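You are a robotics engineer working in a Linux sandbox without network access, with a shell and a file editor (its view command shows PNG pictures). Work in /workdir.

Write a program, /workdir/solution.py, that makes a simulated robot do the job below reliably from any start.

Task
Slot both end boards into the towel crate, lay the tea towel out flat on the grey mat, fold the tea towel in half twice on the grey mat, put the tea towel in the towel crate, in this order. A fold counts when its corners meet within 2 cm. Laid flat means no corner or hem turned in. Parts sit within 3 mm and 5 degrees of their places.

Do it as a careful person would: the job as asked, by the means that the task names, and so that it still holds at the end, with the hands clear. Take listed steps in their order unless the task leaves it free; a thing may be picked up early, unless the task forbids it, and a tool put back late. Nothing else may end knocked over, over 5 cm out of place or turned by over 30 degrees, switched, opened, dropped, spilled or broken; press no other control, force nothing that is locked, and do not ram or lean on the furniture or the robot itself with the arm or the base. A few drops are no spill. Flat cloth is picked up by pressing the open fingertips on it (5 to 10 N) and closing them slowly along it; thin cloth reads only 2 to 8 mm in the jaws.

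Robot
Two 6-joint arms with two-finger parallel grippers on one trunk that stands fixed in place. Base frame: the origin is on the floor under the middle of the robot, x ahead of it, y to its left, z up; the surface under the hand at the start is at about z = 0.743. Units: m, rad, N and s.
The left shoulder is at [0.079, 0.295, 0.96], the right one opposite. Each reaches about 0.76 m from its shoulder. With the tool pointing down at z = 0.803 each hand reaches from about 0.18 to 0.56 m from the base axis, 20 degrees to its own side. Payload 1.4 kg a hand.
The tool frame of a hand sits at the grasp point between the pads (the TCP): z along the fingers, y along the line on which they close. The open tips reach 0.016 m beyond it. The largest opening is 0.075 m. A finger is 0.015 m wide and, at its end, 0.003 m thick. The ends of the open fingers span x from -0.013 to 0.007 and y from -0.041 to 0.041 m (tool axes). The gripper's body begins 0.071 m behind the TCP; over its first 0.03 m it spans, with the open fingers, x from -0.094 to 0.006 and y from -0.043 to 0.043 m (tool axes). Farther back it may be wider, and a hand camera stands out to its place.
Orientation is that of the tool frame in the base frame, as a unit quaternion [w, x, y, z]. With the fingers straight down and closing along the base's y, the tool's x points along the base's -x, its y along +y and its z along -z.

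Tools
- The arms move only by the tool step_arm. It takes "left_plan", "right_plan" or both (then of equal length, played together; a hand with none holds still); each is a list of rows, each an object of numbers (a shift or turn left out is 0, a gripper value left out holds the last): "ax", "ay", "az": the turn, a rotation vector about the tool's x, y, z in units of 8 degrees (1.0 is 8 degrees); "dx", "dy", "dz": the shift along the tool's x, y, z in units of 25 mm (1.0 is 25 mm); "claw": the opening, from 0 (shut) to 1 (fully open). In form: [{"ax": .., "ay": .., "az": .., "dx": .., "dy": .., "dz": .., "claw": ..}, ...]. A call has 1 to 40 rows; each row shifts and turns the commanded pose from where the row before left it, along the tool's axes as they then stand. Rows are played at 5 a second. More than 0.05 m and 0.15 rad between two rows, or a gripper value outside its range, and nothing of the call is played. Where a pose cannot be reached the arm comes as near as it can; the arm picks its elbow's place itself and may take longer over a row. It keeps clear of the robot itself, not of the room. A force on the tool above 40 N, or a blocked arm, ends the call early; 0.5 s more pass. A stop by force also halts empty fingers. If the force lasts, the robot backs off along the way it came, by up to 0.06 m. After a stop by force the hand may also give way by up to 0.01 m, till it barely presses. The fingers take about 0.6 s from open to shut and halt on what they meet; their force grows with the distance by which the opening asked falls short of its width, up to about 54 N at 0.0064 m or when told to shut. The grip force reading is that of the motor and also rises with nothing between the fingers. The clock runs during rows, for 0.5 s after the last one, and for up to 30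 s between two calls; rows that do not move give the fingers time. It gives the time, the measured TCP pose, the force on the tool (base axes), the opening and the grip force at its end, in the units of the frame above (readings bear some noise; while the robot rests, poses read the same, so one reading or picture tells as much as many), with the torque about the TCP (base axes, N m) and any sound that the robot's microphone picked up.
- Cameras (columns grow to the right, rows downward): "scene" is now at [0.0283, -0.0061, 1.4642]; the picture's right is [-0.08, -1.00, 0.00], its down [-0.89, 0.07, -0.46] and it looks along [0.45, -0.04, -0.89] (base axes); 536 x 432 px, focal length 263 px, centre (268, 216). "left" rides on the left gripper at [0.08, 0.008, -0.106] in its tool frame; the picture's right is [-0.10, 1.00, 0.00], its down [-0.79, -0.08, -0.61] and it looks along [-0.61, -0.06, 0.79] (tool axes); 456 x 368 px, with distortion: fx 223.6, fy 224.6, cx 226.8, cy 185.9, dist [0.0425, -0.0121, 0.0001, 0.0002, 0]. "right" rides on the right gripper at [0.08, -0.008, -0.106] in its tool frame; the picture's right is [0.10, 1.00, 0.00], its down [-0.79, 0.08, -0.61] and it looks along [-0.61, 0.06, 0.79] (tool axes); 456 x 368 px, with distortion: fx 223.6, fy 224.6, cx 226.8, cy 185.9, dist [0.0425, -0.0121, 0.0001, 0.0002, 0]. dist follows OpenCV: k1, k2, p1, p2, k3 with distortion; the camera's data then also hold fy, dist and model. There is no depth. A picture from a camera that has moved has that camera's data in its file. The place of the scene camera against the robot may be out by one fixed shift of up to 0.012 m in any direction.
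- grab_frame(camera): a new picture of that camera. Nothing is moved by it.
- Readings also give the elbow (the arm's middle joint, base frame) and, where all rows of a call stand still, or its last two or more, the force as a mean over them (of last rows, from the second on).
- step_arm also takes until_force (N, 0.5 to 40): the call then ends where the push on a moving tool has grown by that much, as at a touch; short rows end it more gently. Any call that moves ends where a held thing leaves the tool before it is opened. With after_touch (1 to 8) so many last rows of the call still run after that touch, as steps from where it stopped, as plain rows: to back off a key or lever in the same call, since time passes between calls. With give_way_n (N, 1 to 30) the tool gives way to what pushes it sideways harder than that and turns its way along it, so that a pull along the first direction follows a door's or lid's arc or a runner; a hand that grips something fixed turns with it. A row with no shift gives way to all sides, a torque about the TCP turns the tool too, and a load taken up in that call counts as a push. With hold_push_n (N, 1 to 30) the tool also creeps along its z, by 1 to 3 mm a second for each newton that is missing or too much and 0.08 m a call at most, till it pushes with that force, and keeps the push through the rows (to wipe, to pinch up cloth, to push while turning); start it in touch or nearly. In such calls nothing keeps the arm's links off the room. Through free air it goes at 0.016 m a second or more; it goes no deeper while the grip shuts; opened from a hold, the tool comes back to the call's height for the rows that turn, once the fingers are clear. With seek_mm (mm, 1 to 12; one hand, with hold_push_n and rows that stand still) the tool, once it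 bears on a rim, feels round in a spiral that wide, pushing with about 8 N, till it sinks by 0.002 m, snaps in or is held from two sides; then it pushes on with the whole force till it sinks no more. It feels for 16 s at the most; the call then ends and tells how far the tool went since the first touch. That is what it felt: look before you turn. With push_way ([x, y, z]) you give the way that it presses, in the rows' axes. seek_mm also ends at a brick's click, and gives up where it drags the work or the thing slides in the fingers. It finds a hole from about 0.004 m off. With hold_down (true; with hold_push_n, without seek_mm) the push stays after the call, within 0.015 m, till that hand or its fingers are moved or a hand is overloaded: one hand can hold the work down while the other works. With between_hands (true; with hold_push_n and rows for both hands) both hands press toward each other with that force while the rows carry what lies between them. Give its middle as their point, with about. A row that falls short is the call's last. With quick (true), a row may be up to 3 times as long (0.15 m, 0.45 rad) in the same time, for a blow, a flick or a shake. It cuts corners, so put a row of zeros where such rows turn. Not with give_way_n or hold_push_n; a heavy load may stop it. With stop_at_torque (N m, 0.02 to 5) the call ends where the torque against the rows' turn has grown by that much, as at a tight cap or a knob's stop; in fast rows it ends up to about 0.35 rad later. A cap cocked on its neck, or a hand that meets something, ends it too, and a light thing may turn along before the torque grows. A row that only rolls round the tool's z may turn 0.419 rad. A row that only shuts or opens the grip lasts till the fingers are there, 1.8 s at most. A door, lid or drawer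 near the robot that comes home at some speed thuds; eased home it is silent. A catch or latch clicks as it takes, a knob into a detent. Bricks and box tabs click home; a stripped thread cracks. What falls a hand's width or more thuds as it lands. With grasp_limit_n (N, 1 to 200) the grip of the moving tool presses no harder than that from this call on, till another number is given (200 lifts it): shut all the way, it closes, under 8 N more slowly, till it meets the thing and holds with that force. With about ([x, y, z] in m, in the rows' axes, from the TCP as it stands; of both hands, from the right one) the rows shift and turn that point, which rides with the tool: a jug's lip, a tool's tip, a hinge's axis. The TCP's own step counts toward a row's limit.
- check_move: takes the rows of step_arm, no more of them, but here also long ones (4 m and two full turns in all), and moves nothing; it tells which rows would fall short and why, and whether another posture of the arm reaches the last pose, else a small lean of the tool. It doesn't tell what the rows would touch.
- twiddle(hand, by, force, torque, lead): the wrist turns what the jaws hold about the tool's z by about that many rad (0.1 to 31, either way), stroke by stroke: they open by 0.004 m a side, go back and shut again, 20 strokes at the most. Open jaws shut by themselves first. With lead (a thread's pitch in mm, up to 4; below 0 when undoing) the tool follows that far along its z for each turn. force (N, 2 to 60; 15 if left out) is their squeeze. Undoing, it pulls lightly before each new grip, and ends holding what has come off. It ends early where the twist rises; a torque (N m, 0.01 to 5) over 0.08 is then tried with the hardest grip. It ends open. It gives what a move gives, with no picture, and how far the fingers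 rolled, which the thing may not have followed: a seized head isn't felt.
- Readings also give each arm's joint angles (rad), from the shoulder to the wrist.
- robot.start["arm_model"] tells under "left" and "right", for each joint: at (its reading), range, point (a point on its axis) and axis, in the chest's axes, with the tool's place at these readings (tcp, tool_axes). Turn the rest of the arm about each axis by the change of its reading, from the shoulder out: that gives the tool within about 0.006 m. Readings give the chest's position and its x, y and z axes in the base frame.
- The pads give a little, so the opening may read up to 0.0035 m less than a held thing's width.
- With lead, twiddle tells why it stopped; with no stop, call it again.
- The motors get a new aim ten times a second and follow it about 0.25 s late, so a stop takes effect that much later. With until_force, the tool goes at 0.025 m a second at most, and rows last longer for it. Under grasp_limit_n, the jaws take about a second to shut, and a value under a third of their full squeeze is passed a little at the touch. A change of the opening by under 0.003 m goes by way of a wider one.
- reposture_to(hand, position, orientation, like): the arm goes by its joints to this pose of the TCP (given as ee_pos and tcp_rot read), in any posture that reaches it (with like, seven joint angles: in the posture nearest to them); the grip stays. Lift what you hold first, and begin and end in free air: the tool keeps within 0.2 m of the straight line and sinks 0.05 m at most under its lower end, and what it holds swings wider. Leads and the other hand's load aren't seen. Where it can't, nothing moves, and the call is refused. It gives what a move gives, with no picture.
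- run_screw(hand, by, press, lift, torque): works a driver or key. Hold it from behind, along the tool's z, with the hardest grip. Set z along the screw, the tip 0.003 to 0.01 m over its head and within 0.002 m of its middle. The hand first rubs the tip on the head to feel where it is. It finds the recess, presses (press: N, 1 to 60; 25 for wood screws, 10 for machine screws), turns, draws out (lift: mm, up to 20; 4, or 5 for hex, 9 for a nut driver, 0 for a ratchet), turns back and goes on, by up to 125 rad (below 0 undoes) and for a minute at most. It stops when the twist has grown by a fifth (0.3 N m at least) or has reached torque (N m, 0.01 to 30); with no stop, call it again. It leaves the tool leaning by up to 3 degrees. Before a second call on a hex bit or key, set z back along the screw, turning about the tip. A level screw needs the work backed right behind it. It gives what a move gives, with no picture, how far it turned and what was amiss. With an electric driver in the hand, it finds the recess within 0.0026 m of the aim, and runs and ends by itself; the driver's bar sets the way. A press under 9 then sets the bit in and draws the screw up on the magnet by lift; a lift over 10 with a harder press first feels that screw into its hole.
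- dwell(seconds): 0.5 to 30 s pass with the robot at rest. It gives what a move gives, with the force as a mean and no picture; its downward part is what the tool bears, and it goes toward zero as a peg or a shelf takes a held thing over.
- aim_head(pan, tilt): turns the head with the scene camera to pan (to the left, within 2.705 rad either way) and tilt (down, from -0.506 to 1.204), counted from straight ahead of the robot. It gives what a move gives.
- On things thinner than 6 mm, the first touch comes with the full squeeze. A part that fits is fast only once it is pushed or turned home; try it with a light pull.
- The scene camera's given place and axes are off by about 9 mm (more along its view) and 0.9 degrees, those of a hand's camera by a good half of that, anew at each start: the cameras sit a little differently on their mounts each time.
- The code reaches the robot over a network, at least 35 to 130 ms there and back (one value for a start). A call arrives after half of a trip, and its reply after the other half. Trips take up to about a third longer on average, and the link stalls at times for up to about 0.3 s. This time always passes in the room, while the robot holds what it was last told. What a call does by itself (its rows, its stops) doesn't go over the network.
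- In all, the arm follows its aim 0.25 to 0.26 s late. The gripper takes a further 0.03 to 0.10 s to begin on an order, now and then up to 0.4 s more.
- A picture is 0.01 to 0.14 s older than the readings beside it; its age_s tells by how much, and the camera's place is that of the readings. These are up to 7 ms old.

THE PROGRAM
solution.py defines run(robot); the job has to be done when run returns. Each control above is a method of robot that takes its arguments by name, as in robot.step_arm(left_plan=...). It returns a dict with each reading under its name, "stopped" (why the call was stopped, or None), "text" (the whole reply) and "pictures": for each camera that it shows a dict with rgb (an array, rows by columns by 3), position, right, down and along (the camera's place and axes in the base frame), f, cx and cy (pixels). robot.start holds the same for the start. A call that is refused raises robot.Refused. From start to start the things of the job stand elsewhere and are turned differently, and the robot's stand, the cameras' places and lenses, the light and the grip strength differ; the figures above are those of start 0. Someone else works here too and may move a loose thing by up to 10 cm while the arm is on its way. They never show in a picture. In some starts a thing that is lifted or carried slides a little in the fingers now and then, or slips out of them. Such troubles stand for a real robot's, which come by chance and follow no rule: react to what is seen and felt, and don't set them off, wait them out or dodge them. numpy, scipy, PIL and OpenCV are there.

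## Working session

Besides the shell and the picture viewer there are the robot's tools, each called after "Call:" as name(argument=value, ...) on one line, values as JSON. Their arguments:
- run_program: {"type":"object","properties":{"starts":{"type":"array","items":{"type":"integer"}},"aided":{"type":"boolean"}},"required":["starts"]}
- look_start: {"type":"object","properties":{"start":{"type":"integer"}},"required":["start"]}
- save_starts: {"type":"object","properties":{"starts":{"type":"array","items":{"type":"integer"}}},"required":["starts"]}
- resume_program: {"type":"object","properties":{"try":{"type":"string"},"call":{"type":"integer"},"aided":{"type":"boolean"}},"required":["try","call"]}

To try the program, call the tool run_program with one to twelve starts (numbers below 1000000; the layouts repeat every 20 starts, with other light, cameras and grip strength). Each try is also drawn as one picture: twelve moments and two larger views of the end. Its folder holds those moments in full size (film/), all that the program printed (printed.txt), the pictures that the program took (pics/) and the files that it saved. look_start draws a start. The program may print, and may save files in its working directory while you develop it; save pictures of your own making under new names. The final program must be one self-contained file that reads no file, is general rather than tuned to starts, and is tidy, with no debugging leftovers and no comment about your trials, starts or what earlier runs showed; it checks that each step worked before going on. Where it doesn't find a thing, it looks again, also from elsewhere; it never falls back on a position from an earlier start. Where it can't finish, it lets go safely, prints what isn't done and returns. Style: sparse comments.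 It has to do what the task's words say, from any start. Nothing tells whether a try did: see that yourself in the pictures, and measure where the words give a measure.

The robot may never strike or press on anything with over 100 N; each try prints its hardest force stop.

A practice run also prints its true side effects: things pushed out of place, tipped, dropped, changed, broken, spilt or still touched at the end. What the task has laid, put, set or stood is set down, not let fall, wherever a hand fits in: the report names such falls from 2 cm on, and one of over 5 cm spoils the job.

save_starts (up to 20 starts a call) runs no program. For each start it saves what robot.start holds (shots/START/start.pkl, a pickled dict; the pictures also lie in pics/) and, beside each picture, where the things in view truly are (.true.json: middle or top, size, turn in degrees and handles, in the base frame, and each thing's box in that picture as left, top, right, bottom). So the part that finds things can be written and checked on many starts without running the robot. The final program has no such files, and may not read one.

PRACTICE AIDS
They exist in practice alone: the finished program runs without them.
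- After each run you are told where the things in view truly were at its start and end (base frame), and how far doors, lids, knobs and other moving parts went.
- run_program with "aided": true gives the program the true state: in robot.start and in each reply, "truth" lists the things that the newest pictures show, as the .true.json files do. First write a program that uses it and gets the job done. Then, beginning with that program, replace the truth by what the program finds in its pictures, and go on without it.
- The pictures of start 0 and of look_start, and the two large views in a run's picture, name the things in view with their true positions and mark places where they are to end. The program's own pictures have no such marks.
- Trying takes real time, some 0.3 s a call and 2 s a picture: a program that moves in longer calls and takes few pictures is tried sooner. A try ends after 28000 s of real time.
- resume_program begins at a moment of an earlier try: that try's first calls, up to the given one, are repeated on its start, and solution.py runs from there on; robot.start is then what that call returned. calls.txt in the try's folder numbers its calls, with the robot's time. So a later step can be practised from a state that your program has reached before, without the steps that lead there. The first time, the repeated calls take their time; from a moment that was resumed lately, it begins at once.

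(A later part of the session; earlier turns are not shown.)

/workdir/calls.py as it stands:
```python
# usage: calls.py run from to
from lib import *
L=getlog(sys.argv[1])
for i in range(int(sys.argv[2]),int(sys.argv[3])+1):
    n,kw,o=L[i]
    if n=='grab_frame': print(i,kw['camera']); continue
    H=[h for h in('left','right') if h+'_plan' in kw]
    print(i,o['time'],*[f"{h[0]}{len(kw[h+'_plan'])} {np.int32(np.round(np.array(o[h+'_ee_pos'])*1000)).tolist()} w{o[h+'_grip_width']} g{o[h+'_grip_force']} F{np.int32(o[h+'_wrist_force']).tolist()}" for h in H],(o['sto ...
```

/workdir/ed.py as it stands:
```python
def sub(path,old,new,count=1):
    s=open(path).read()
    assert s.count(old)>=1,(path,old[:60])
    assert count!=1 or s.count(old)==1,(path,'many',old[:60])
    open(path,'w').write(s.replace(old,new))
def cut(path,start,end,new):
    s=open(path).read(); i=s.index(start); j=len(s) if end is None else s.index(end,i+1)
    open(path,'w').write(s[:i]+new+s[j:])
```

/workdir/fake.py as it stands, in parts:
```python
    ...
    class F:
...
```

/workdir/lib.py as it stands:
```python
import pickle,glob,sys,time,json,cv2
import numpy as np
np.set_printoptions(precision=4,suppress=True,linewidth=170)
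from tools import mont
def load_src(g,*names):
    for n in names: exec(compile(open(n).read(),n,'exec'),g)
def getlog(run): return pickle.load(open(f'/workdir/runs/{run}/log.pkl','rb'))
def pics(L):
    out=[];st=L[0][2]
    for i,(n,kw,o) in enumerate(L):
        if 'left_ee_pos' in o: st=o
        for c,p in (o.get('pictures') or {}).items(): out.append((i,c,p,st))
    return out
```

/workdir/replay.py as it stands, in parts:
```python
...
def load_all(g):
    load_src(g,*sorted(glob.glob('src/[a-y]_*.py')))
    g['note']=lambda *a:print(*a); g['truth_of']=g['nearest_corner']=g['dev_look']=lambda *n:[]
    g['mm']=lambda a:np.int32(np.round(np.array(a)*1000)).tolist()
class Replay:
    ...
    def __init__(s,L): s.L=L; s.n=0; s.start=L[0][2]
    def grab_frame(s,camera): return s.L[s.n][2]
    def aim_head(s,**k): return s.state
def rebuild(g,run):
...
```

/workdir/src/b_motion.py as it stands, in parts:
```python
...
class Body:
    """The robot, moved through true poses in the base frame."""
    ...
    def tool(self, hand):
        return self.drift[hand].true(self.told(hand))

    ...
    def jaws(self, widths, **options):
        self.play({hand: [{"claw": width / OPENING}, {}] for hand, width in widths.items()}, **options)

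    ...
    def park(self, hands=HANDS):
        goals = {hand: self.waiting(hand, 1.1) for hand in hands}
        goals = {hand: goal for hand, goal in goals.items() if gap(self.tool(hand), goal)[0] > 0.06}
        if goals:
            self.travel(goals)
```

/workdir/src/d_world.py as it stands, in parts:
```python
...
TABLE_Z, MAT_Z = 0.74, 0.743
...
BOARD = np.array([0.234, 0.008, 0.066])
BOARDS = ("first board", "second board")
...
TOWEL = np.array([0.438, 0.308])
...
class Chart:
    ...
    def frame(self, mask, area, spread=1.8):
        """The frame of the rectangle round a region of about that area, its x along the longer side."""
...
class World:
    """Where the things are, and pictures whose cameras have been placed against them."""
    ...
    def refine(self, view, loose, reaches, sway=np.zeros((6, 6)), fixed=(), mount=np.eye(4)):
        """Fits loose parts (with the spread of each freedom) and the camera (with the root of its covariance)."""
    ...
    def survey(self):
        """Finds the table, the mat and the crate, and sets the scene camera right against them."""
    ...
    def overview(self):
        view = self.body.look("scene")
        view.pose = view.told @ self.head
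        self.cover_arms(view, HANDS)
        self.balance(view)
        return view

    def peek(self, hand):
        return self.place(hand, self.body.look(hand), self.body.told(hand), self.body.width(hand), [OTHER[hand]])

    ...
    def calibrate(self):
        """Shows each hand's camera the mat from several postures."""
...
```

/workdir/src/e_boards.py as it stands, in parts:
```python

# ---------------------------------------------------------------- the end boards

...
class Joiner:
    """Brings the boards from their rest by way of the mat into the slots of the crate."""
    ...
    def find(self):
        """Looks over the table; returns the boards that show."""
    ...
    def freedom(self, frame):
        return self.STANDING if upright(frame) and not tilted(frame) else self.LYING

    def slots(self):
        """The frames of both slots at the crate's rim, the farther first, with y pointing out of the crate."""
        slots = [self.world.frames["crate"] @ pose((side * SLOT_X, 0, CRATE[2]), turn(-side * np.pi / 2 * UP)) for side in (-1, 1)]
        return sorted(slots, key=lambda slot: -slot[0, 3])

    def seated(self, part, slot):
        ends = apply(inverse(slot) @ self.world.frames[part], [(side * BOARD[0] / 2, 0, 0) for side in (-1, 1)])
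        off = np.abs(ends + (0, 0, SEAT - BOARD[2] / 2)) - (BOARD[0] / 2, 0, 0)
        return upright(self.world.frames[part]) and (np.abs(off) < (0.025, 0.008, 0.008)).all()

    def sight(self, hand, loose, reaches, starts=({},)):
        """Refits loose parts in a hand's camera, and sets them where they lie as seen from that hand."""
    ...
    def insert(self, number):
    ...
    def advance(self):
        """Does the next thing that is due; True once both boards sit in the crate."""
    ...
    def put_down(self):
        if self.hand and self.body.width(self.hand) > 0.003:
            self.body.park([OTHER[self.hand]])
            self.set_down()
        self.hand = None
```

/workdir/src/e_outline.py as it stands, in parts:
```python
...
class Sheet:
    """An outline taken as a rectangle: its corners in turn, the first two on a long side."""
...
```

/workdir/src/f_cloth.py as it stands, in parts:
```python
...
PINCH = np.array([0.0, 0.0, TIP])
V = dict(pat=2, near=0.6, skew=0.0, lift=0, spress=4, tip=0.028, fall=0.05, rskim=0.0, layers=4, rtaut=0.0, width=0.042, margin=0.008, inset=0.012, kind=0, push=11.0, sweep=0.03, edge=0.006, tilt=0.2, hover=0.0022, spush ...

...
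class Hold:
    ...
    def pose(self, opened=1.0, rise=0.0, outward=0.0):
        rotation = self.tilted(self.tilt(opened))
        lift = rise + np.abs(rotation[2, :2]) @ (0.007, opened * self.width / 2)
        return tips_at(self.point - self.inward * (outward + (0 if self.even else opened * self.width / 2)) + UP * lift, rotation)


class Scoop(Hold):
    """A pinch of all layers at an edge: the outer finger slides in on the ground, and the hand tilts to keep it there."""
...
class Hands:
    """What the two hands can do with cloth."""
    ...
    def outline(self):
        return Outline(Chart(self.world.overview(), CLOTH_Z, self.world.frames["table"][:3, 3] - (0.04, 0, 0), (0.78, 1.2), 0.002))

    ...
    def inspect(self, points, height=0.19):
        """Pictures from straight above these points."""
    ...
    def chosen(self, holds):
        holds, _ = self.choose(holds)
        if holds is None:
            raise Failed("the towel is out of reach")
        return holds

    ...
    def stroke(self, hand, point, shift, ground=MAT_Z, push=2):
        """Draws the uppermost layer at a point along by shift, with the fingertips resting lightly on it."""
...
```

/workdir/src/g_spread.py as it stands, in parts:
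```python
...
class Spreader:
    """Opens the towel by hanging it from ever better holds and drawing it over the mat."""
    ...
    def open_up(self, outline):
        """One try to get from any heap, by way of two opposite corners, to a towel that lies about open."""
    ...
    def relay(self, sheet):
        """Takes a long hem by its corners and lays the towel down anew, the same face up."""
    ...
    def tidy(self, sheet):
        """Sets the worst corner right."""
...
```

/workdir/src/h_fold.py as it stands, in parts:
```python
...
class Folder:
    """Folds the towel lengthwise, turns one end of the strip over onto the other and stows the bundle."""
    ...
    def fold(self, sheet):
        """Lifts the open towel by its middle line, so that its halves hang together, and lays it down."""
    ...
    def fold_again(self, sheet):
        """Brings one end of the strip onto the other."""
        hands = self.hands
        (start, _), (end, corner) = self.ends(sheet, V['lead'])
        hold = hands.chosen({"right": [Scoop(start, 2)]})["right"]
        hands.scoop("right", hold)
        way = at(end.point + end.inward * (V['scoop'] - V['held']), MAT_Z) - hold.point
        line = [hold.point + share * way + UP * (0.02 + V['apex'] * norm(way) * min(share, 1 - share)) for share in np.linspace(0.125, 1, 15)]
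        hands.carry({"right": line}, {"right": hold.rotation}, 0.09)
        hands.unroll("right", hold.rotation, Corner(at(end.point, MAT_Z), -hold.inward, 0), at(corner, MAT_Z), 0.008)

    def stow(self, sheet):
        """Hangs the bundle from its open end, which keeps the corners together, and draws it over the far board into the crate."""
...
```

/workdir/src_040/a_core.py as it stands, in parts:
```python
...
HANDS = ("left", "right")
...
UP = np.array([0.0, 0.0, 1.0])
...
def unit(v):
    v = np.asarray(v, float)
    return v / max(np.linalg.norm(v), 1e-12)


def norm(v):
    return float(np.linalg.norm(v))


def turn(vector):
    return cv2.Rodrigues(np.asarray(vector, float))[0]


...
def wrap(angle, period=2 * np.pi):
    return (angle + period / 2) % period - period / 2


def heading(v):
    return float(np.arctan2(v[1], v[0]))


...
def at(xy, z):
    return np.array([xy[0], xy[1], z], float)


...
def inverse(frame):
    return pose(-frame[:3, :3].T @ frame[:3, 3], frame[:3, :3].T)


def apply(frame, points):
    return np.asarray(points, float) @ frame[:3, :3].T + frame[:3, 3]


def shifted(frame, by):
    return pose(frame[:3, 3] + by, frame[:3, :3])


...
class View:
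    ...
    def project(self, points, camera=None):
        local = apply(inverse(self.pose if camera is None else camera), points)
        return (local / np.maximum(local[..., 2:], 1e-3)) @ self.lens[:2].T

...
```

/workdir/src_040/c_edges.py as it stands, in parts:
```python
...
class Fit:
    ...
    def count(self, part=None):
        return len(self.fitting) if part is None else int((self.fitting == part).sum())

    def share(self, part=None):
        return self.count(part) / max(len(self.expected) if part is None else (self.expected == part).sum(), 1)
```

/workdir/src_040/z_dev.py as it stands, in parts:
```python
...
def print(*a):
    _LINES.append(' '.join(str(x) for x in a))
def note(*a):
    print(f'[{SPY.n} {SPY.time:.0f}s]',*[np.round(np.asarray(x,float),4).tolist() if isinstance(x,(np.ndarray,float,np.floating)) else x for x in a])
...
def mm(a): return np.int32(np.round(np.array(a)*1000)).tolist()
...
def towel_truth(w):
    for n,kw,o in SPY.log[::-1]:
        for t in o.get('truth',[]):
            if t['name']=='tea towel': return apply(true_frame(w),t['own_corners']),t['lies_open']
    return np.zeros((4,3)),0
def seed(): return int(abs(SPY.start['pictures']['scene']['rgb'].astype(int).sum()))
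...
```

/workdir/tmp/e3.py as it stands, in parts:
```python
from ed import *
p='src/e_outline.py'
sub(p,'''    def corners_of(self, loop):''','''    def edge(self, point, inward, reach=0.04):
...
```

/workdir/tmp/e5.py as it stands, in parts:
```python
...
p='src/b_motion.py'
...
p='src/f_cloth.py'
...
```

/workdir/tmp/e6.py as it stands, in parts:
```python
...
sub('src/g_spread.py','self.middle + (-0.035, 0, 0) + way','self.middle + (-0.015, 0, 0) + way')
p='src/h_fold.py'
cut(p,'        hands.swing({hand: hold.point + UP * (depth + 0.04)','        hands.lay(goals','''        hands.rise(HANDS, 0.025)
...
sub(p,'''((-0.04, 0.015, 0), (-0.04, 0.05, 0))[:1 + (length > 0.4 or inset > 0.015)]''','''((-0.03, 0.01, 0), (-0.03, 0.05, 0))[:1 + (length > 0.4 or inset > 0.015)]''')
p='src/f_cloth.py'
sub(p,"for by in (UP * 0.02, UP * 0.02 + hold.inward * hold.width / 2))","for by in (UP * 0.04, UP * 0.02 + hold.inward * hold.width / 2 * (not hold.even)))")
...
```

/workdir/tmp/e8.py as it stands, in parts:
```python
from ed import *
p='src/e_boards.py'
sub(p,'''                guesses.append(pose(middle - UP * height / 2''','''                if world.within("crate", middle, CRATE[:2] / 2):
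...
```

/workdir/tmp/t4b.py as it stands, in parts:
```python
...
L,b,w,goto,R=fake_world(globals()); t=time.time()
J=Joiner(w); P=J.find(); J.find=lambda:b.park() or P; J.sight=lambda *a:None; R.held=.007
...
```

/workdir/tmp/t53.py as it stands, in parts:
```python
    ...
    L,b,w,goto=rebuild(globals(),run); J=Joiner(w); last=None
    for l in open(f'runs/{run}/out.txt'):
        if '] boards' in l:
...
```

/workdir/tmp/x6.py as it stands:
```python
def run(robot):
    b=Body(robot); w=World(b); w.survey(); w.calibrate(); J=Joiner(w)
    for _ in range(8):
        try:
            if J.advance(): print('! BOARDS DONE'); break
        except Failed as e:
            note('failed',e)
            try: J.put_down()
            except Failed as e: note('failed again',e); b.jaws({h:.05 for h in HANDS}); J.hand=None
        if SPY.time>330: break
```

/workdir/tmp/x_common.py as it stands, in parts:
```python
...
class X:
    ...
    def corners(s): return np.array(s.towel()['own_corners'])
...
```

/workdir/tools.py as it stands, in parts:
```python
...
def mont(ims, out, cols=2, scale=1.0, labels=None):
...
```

View /workdir/tmp/v.png

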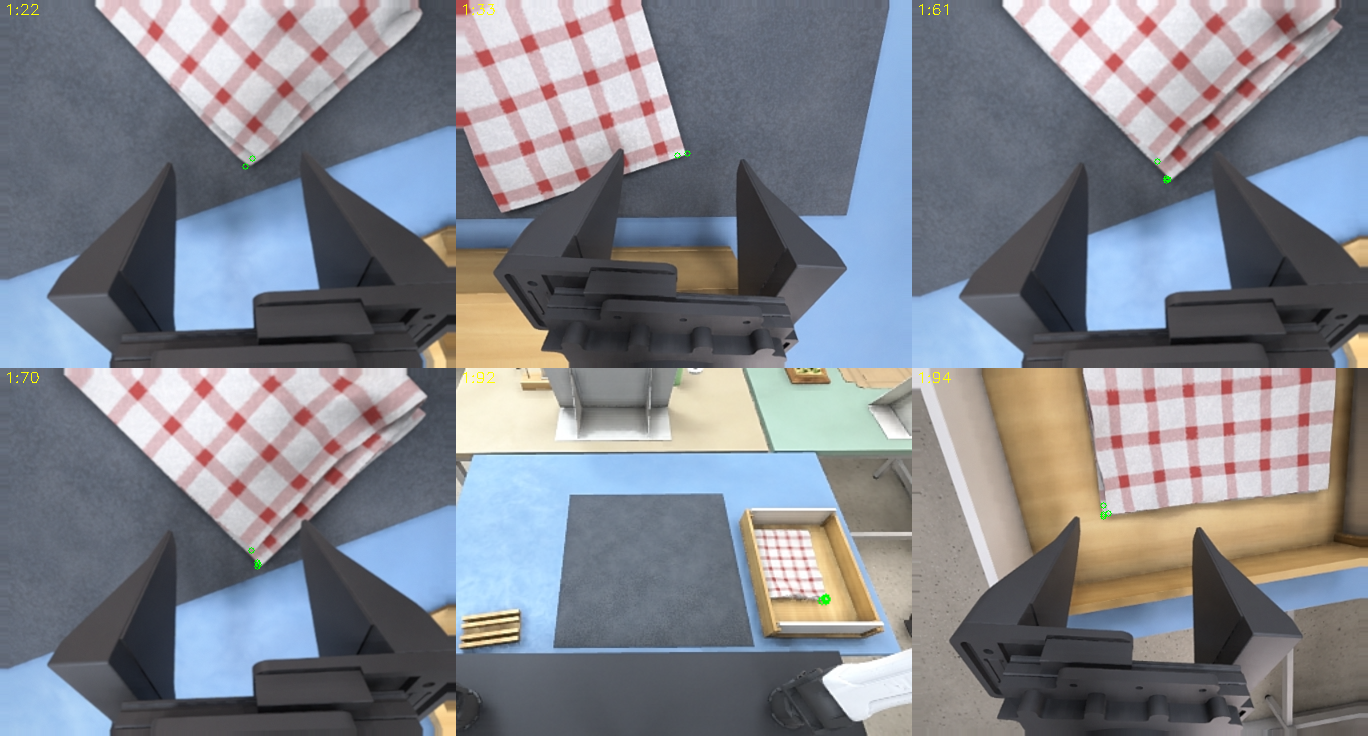

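```bash
cd /workdir; cat > tmp/e.py <<'E'
from ed import *
s=open('src/e_outline.py').read()
s+='''
    def dent(self, size):
        """How far the rim lies inside the rectangle of that size at the most, and where."""
        due = np.array([corner.point for corner in self.due(size)])
        axes = np.array([unit(due[1] - due[0]), unit(due[2] - due[1])])
        depths = (size / 2 - np.abs((self.outline.rim - due.mean(0)) @ axes.T)).min(1)
        return depths.max(), self.outline.rim[depths.argmax()]
'''
open('src/e_outline.py','w').write(s)
sub('src/h_fold.py',"        hold = hands.chosen({\"right\": [Scoop(start, 2)]})","        end.point, corner = end.point - V['past'] * end.inward, corner - V['past'] * end.inward\n        hold = hands.chosen({\"right\": [Scoop(start, 2)]})")
sub('src/f_cloth.py',"V = dict(","V = dict(past=0.003, delta=0.0, ")
E
python3 -c "import sys;sys.path.insert(0,'.');exec(open('tmp/e.py').read())"
cat > tmp/x5.py <<'E'

def run(robot):
    b=Body(robot); w=World(b); w.survey(); w.calibrate(); J=Joiner(w)
    rng=np.random.default_rng(seed()); pick=lambda *a:float(rng.choice(a))
    for _ in range(10):
        try:
            if J.advance(): print('! BOARDS DONE',round(SPY.time)); break
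        except Failed as e:
            note('failed',e)
            try: J.put_down()
            except Failed as e: note('failed again',e); b.jaws({h:.075 for h in HANDS}); J.hand=None
    H=Hands(w); S=Spreader(H); F=Folder(H)
    T=lambda:towel_truth(w)[0]
    def sheet(t):
        b.park(); sh=Sheet(H.outline()); c,o=towel_truth(w); u=unit(sh.corners[1].point-sh.corners[0].point); v=np.cross(UP,u); m=c.mean(0)-sh.centre
        D=np.linalg.norm((c[:,None]-c)[...,:2],axis=2); sh.gaps=D[0,1],D[2,3],D.max()
        note(t,'%.2f'%sh.share,o,[round(k.quality,1) for k in sh.corners],mm(sh.lengths.T.ravel()),mm((c-c.mean(0))@np.array([u*np.sign(u@m),v*np.sign(v@m),UP]).T),'gaps',mm(sh.gaps),'dent',mm(sh.dent(TOWEL)[0])); return sh
    def fix(sh,hand,top,others,ground,extra=0):
        c=T(); shift=at(c[others].mean(0)-c[top],0)+extra
        if .007<norm(shift)<.045:
            k=min(sh.corners,key=lambda k:norm(k.point-c[top]))
            H.stroke(hand,at(c[top],MAT_Z)+.04*k.inward,shift,ground); H.inspect({hand:c[top]+.04*unit(sh.centre-c[top])}); note('moved',mm(T()-c))
    tidies=0; stop=min(SPY.time+560,900)
    while SPY.time<stop:
        try:
            sh=sheet('look')
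            V.update(kind=pick(0,0,1),press=pick(4,8),lift=pick(0,1),spress=pick(2,5),tip=pick(.022,.035),plough=pick(0,.003),delta=pick(0,.008),pat=pick(1,3))
            good=[k.quality>.3 for k in sh.corners]; hem=good[0] and good[1] or good[2] and good[3]
            off=max(norm(k.point-d.point) for k,d in zip(sh.corners,sh.due(TOWEL)))
            if sh.share>.95 and all(good) and (off<.012 or tidies>3):
                note('FLAT',{k:V[k] for k in('plough','delta','pat')}); tidies=0
                c=T(); L,R=sorted(([0,1],[2,3]),key=lambda p:-c[p[0],1]); (lb,lt),(rb,rt)=(sorted(p,key=lambda i:c[i,0]) for p in (L,R))
                F.fold(sh); sh=sheet('FOLD1'); c=T()
                H.inspect({h:c[k]+.04*unit(sh.centre-c[k]) for h,k in zip(HANDS,(lt,rt))})
                fix(sh,'left',lt,[lb],.746); fix(sh,'right',rt,[rb],.746,V['delta']*unit(at(c[lb]-c[rb],0))); sh=sheet('FIX1')
                if max(sh.gaps[:2])>.03: continue
                F.fold_again(sh); sh=sheet('FOLD2'); c=T().mean(0); H.inspect({'left':c+.04*unit(sh.centre-c)}); b.park(['left'])
                if sh.gaps[2]>.05: continue
                F.stow(sh); w.peek('right'); sh=sheet('STOWED'); c=T().mean(0); H.inspect({'right':c+.04*unit(sh.centre-c)},.23); print('! END',round(SPY.time),mm(sh.gaps[2])); break
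            elif tidies<4 and (sh.share>.88 and sum(good)>1 or sh.share>.8 and not hem):
                note('TIDY',{k:V[k] for k in('lift','spress','tip')}); tidies+=1; S.tidy(sh)
            elif sh.share>.62 or sh.lengths.max()>.4 and sh.square>.1:
                note('RELAY',{k:V[k] for k in('kind','press')}); tidies=0; S.relay(sh)
            else: tidies=0; S.open_up(sh.outline)
        except Failed as e:
            note('failed',e)
            try: S.put_down()
            except Failed as e: note('failed again',e); b.jaws({h:.05 for h in HANDS})
    b.park(); w.overview()
E
./py tmp/t4.py 040_start12 | tr '\n' '|' | tail -c 200; ./py tmp/t4b.py 040_start12 2>&1 | tail -5; cat > tmp/t54.py <<'E'
# replays the multi-start sight
from replay import *
load_all(globals()); note=lambda *a:print(*a); truth_of=lambda n:[]
def true_frame(w):
    m=w.frames['mat']; h=heading(m[:3,0]); return m@pose([0,0,0],turn(UP*(wrap(h,np.pi/2)-h)))@pose([-.445,.07,-.74])
for a in sys.argv[1:]:
    run,I=a.split(':'); L,b,w,goto=rebuild(globals(),run); J=Joiner(w)
    for i in map(int,I.split(',')):
        j=i-1
        while not(L[j][0]=='grab_frame' and L[j][1]['camera']=='scene'): j-=1
        goto(j,False); note=lambda *a:None; parts=J.find(); fr=dict(w.frames); loose=[p for p in parts if not any(J.seated(p,s) for s in J.slots())]
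        part=min(loose,key=lambda p:fr[p][1,3]-fr[p][0,3]); frame=fr[part]; goto(i,False); w.frames.update({p:fr[p] for p in parts}); note=print
        starts=[{part: shifted(frame, along * frame[:3, 0] + across * np.cross(UP, frame[:3, 0]))} for along in (0, 0.025, -0.025) for across in (0, 0.009, -0.009, 0.018, -0.018)]
        t=time.time()
        try: J.sight(L[i][1]['camera'],{part:J.freedom(frame)},(12,6,3,2),starts)
        except Failed as e: print(e)
        print(run,i,[(apply(inverse(true_frame(w)),f[:3,3])*1000).round() for f in (frame,w.frames[part])],[t['centre'] for t in L[i][2]['truth'] if t['name']=='end board'],round(time.time()-t,1))
E
./py tmp/t54.py 040_start14:25 040_start19:25,38 040_start12:25
```

```text
 [607, -282, 745]|insp|draw|untuck [599, 156, 745]|untuck [599, 156, 745]|insp|draw|1|fix|fix|2|    lean 0 (-1,) [478, -222, 743]|fix|stow|    lean 15 (1,) [381, 78, 743]|fix|501.4 17.534656763076782| [ 0.     0.     1.     0.77 ]]
[[-0.589 -0.808 -0.     0.367]
 [ 0.808 -0.589  0.     0.018]
 [-0.     0.     1.     0.77 ]]
boards 5 310.0 5.8784401416778564
  sight {'first board': (96, 0.53)} [] []
040_start14 25 [array([354., 317., 776.]), array([342., 316., 776.])] [[0.302, 0.314, 0.778], [0.352, 0.315, 0.778]] 0.4
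  sight {'first board': (121, 0.81)} [] []
040_start19 25 [array([304., 335., 776.]), array([289., 334., 776.])] [[0.251, 0.337, 0.778], [0.301, 0.332, 0.778]] 0.5
  sight {'first board': (0, 0.0)} [] []
the first board is not where it was expected
040_start19 38 [array([379.,  14., 776.]), array([408.,   4., 776.])] [[0.252, 0.337, 0.778], [0.378, 0.014, 0.776]] 0.3
  sight {'first board': (115, 0.83)} [] []
040_start12 25 [array([339., 323., 776.]), array([325., 306., 776.])] [[0.289, 0.331, 0.778], [0.338, 0.322, 0.778]] 0.5
```

```bash
cd /workdir; cat replay.py; grep -n -E "sight|took|boards|failed" runs/040_start19/out.txt | head -12 | cut -c1-170; python3 calls.py 040_start19 22 39 | cut -c1-120
```

```text
# goto(i) restores the state at picture i of a run and gives its localised view
from lib import *
SRC=['src/a_core.py','src/b_motion.py','src/c_edges.py','src/d_world.py']
def load_all(g):
    load_src(g,*sorted(glob.glob('src/[a-y]_*.py')))
    g['note']=lambda *a:print(*a); g['truth_of']=g['nearest_corner']=g['dev_look']=lambda *n:[]
    g['mm']=lambda a:np.int32(np.round(np.array(a)*1000)).tolist()
class Replay:
    class Refused(Exception): pass
    def __init__(s,L): s.L=L; s.n=0; s.start=L[0][2]
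    def grab_frame(s,camera): return s.L[s.n][2]
    def aim_head(s,**k): return s.state
def rebuild(g,run):
    L=getlog(run); R=Replay(L)
    if 'arm_model' not in R.start: R.start['arm_model']=pickle.load(open('shots/0/start.pkl','rb'))['arm_model']
    b=g['Body'](R); w=g['World'](b); b.park=lambda *a:None
    try: C=pickle.load(open(f'runs/{run}/cals.pkl','rb'))
    except FileNotFoundError: C={}
    def goto(i,look=True):
        j=i
        while 'left_ee_pos' not in L[j][2]: j-=1
        R.state=b.state=L[j][2]; R.n=i
        if C:
            c=C[max([k for k in C if k<=i] or [min(C)])]
            w.frames=dict(c['frames']); w.head=c['head']; w.mount=c['mount']
            for h,(v,d) in c['drift'].items(): D=b.drift[h]; D.values=v; D.doubt=d; D.settled=True; b.command[h]=c['command'][h]
        if L[i][0]!='grab_frame' or not look: return
        cam=L[i][1]['camera']
        return w.overview() if cam=='scene' else w.peek(cam)
    return L,b,w,goto
5:[23 28s] boards [[321, 344, 776], [270, 347, 776]] [0, 1] [([251, 337, 778], -95.0, 0), ([301, 332, 778], -95.0, 0)]
6:[25 36s]   sight {'first board': (47, 0.32)} [([251, 337, 778], -95.0, 0), ([301, 332, 778], -95.0, 0)] [([405, -465, 748], -90.0, None)]
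7:[29 42s] took left 0.0077 [-3, 1, 1]
11:[36 56s] boards [[271, 347, 776]] [0, 1] [([252, 337, 778], -95.0, 0), ([378, 14, 776], -55.0, 0)]
12:[38 63s]   sight {'first board': (15, 0.1)} [([252, 337, 778], -95.0, 0), ([378, 14, 776], -55.0, 0)] [([405, -465, 748], -90.0, None)]
13:[38 63s] failed the first board is not where it was expected
16:[40 69s] boards [[271, 347, 776]] [0, 1] [([252, 337, 778], -95.0, 0), ([378, 14, 776], -55.0, 0)]
17:[42 75s]   sight {'first board': (49, 0.34)} [([252, 337, 778], -95.0, 0), ([378, 14, 776], -55.0, 0)] [([405, -465, 748], -90.0, None)]
18:[46 81s] took left 0.0073 [-2, 0, 0]
22:[53 96s] boards [[449, 15, 776]] [0, 1] [([380, 16, 842], -55.0, 0), ([378, 15, 776], -55.0, 0)]
23:[55 102s]   sight {'first board': (0, 0.0)} [([378, 14, 842], -55.0, 1), ([377, 14, 776], -55.0, 1)] [([405, -465, 748], -90.0, None)]
24:[55 102s] failed the first board is not where it was expected
22 28.3 l9 [181, 565, 969] w0.075 g0.0 F[0, -2, -1] r9 [185, -557, 980] w0.0749 g0.2 F[4, -5, 1]  
23 scene
24 35.8 l22 [322, 364, 861] w0.05 g0.1 F[0, 0, 2]  
25 left
26 37.2 l2 [321, 365, 860] w0.03 g0.0 F[0, 1, 0]  
27 38.4 l3 [312, 362, 836] w0.03 g0.0 F[0, 0, 0]  
28 39.8 l4 [312, 361, 801] w0.03 g0.0 F[0, 0, 1]  
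29 41.8 l5 [308, 361, 800] w0.0077 g50.5 F[-1, 0, 0]  
30 43.6 l6 [308, 362, 884] w0.0077 g51.1 F[0, 0, -2]  
31 47.2 l15 [356, 25, 818] w0.0077 g50.9 F[-4, 5, 0]  
32 48.6 l4 [356, 24, 797] w0.0077 g51.2 F[-2, 1, 1]  
33 50.8 l7 [356, 24, 798] w0.0306 g0.1 F[0, 1, 0]  
34 52.2 l4 [354, 26, 844] w0.0306 g0.0 F[0, 0, -2]  
35 56.4 l18 [181, 565, 968] w0.0306 g0.1 F[2, 5, 1]  
36 scene
37 63.3 l22 [273, 369, 863] w0.0503 g0.1 F[5, 0, 0]  
38 left
39 68.6 l22 [182, 566, 970] w0.0503 g0.0 F[-1, -3, -1]  
```

```bash
cd /workdir; cat > tmp/t55.py <<'E'
from replay import *
load_all(globals()); note=lambda *a:None; truth_of=lambda n:[]
def true_frame(w):
    m=w.frames['mat']; h=heading(m[:3,0]); return m@pose([0,0,0],turn(UP*(wrap(h,np.pi/2)-h)))@pose([-.445,.07,-.74])
for run in sys.argv[1:]:
    L,b,w,goto=rebuild(globals(),run); J=Joiner(w); i=[int(l.split()[0][1:]) for l in open(f'runs/{run}/out.txt') if 'sight' in l][0]
    goto(i-2,False); parts=J.find(); fr=dict(w.frames); part=min(parts,key=lambda p:fr[p][1,3]-fr[p][0,3])
    goto(i-1,False); b.robot.n=i; w.frames.update(fr); h=L[i][1]['camera']; v=w.peek(h); fit=w.refine(v,{part:J.STANDING},(12,6,3,2))
    back=b.tool(h)@w.mount[h]@inverse(v.pose); P=lambda f:mm(apply(inverse(true_frame(w)),f[:3,3]))
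    print(run,P(fr[part]),P(fit.frames[part]),P(back@fit.frames[part]),round(v.agreement,2),[mm(t['centre']) for t in L[i][2]['truth'] if t['name']=='end board'])
E
./py tmp/t55.py 040_start12 040_start14 040_start19 040_start17
```

```text
040_start12 [339, 323, 776] [331, 321, 776] [331, 321, 776] 0.0 [[289, 331, 778], [338, 322, 778]]
040_start14 [354, 317, 776] [355, 317, 776] [355, 317, 776] 0.1 [[302, 314, 778], [352, 315, 778]]
040_start19 [304, 335, 776] [295, 339, 776] [295, 339, 776] 0.0 [[251, 337, 778], [301, 332, 778]]
040_start17 [319, 329, 776] [315, 328, 776] [315, 328, 776] 0.11 [[269, 319, 778], [318, 328, 778]]
```

```bash
cd /workdir; cat > tmp/t55.py <<'E'
from replay import *
load_all(globals()); note=lambda *a:None; truth_of=lambda n:[]
ims=[];lab=[]
for run in sys.argv[1:]:
    L,b,w,goto=rebuild(globals(),run); J=Joiner(w); i=[int(l.split()[0][1:]) for l in open(f'runs/{run}/out.txt') if 'sight' in l][0]
    goto(i-2,False); parts=J.find(); fr=dict(w.frames); part=min(parts,key=lambda p:fr[p][1,3]-fr[p][0,3]); frame=fr[part]
    goto(i-1,False); b.robot.n=i; w.frames.update(fr); h=L[i][1]['camera']; v=w.peek(h); fits=[]
    for along in (0,.025,-.025):
      for across in (0,.009,-.009,.018,-.018):
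        w.frames[part]=shifted(frame, along * frame[:3, 0] + across * np.cross(UP, frame[:3, 0])); fits.append(w.refine(v,{part:J.STANDING},(12,6,3,2)))
    print(run,[(mm(apply(inverse(frame),f.frames[part][:3,3]))[:2],f.count(),round(float(f.share()),2)) for f in fits])
    im=cv2.resize(v.rgb,None,fx=2,fy=2)
    for f,col in ((fits[0],(255,0,0)),(max(fits,key=lambda fit: fit.share() * min(fit.count(), 80)),(0,255,0))):
        q=apply(f.frames[part],np.array([(-1,-1,1),(1,-1,1),(1,1,1),(-1,1,1)])*BOARD/2)
        for a,c in zip(q,np.roll(q,1,0)):
            for p in v.project(np.linspace(a,c,30)): cv2.circle(im,tuple(np.int32(2*p.clip(-999,999)+1)),1,col,-1)
    ims.append(im); lab.append(run)
mont(ims,'tmp/v.png',2,.8,lab)
E
./py tmp/t55.py 040_start12 040_start19; grep -h -m1 "took" runs/040_start12/out.txt; sed -n '/^class Fit/,$p' src/c_edges.py
```

```text
040_start12 [([-3, 8], 55, 0.33), ([-1, 10], 135, 0.82), ([0, -11], 33, 0.25), ([-1, 10], 136, 0.82), ([0, -19], 5, 0.03), ([32, 6], 59, 0.38), ([26, 10], 128, 0.8), ([25, -10], 34, 0.27), ([27, 10], 129, 0.81), ([25, -19], 3, 0.02), ([-28, 8], 50, 0.39), ([-19, 10], 115, 0.83), ([-25, -11], 33, 0.3), ([-19, 10], 114, 0.82), ([-25, -18], 2, 0.01)]
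040_start19 [([3, 9], 44, 0.28), ([-4, 9], 47, 0.32), ([0, -8], 30, 0.24), ([-3, 15], 121, 0.81), ([0, -18], 13, 0.07), ([32, 9], 47, 0.29), ([32, 9], 46, 0.29), ([31, -8], 32, 0.25), ([29, 15], 114, 0.7), ([32, -18], 15, 0.08), ([-24, 9], 38, 0.3), ([-30, 12], 36, 0.3), ([-25, -9], 30, 0.29), ([-17, 15], 102, 0.77), ([-25, -18], 15, 0.1)]
[29 43s] took left 0.0074 [-1, 0, 1]
class Fit:
    """Fitted frames and camera, with how well the picture bears them out."""

    def __init__(self, frames, camera, change, doubt, matches):
        self.frames, self.camera, self.change, self.doubt = frames, camera, change, doubt
        self.expected = matches.expected
        self.fitting = matches.part[np.abs(matches.misfit(frames, camera)) < 1.2]

    def count(self, part=None):
        return len(self.fitting) if part is None else int((self.fitting == part).sum())

    def share(self, part=None):
        return self.count(part) / max(len(self.expected) if part is None else (self.expected == part).sum(), 1)
```

View /workdir/tmp/v.png

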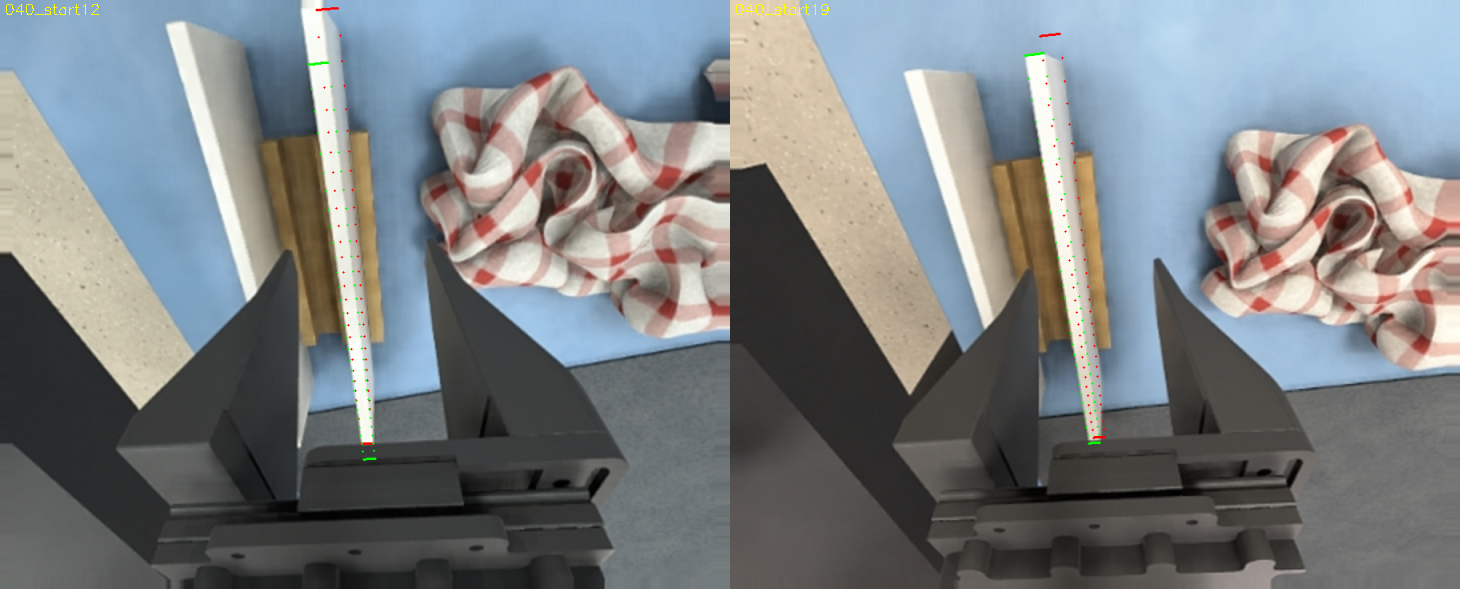

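```bash
cd /workdir; cat > tmp/e.py <<'E'
from ed import *
sub('src/e_boards.py',"fit.share() * min(fit.count(), 80)","fit.share() * fit.count()")
E
python3 -c "import sys;sys.path.insert(0,'.');exec(open('tmp/e.py').read())"
cat > tmp/t56.py <<'E'
from replay import *
load_all(globals()); note=lambda *a:None
for run in sys.argv[1:]:
    L,b,w,goto=rebuild(globals(),run); out=[]
    for i,(n,kw,o) in enumerate(L):
        if i>22 and n=='grab_frame' and kw['camera']!='scene':
            h=kw['camera']; r=[]
            for s in (True,False):
                goto(i-1,False); b.robot.n=i; b.drift[h].settled=s; t0=b.tool(h); v=w.peek(h); r.append((round(v.agreement,2),mm((b.tool(h)-t0)[:3,3])))
            if r[0][0]<.5: out.append((i,h[0],r[0][0],r[1]))
    print(run,out)
E
./py tmp/t56.py 040_start12 040_start17
```

```text
040_start12 [(25, 'l', 0.0, (0.0, [0, 0, 0])), (65, 'l', 0.0, (0.0, [0, 0, 0]))]
040_start17 [(25, 'l', 0.11, (0.11, [0, 0, 0]))]
```

```bash
cd /workdir; ./mkall tmp/x5.py; rm -rf src_043; cp -r src src_043
```

```text
(no output)
```

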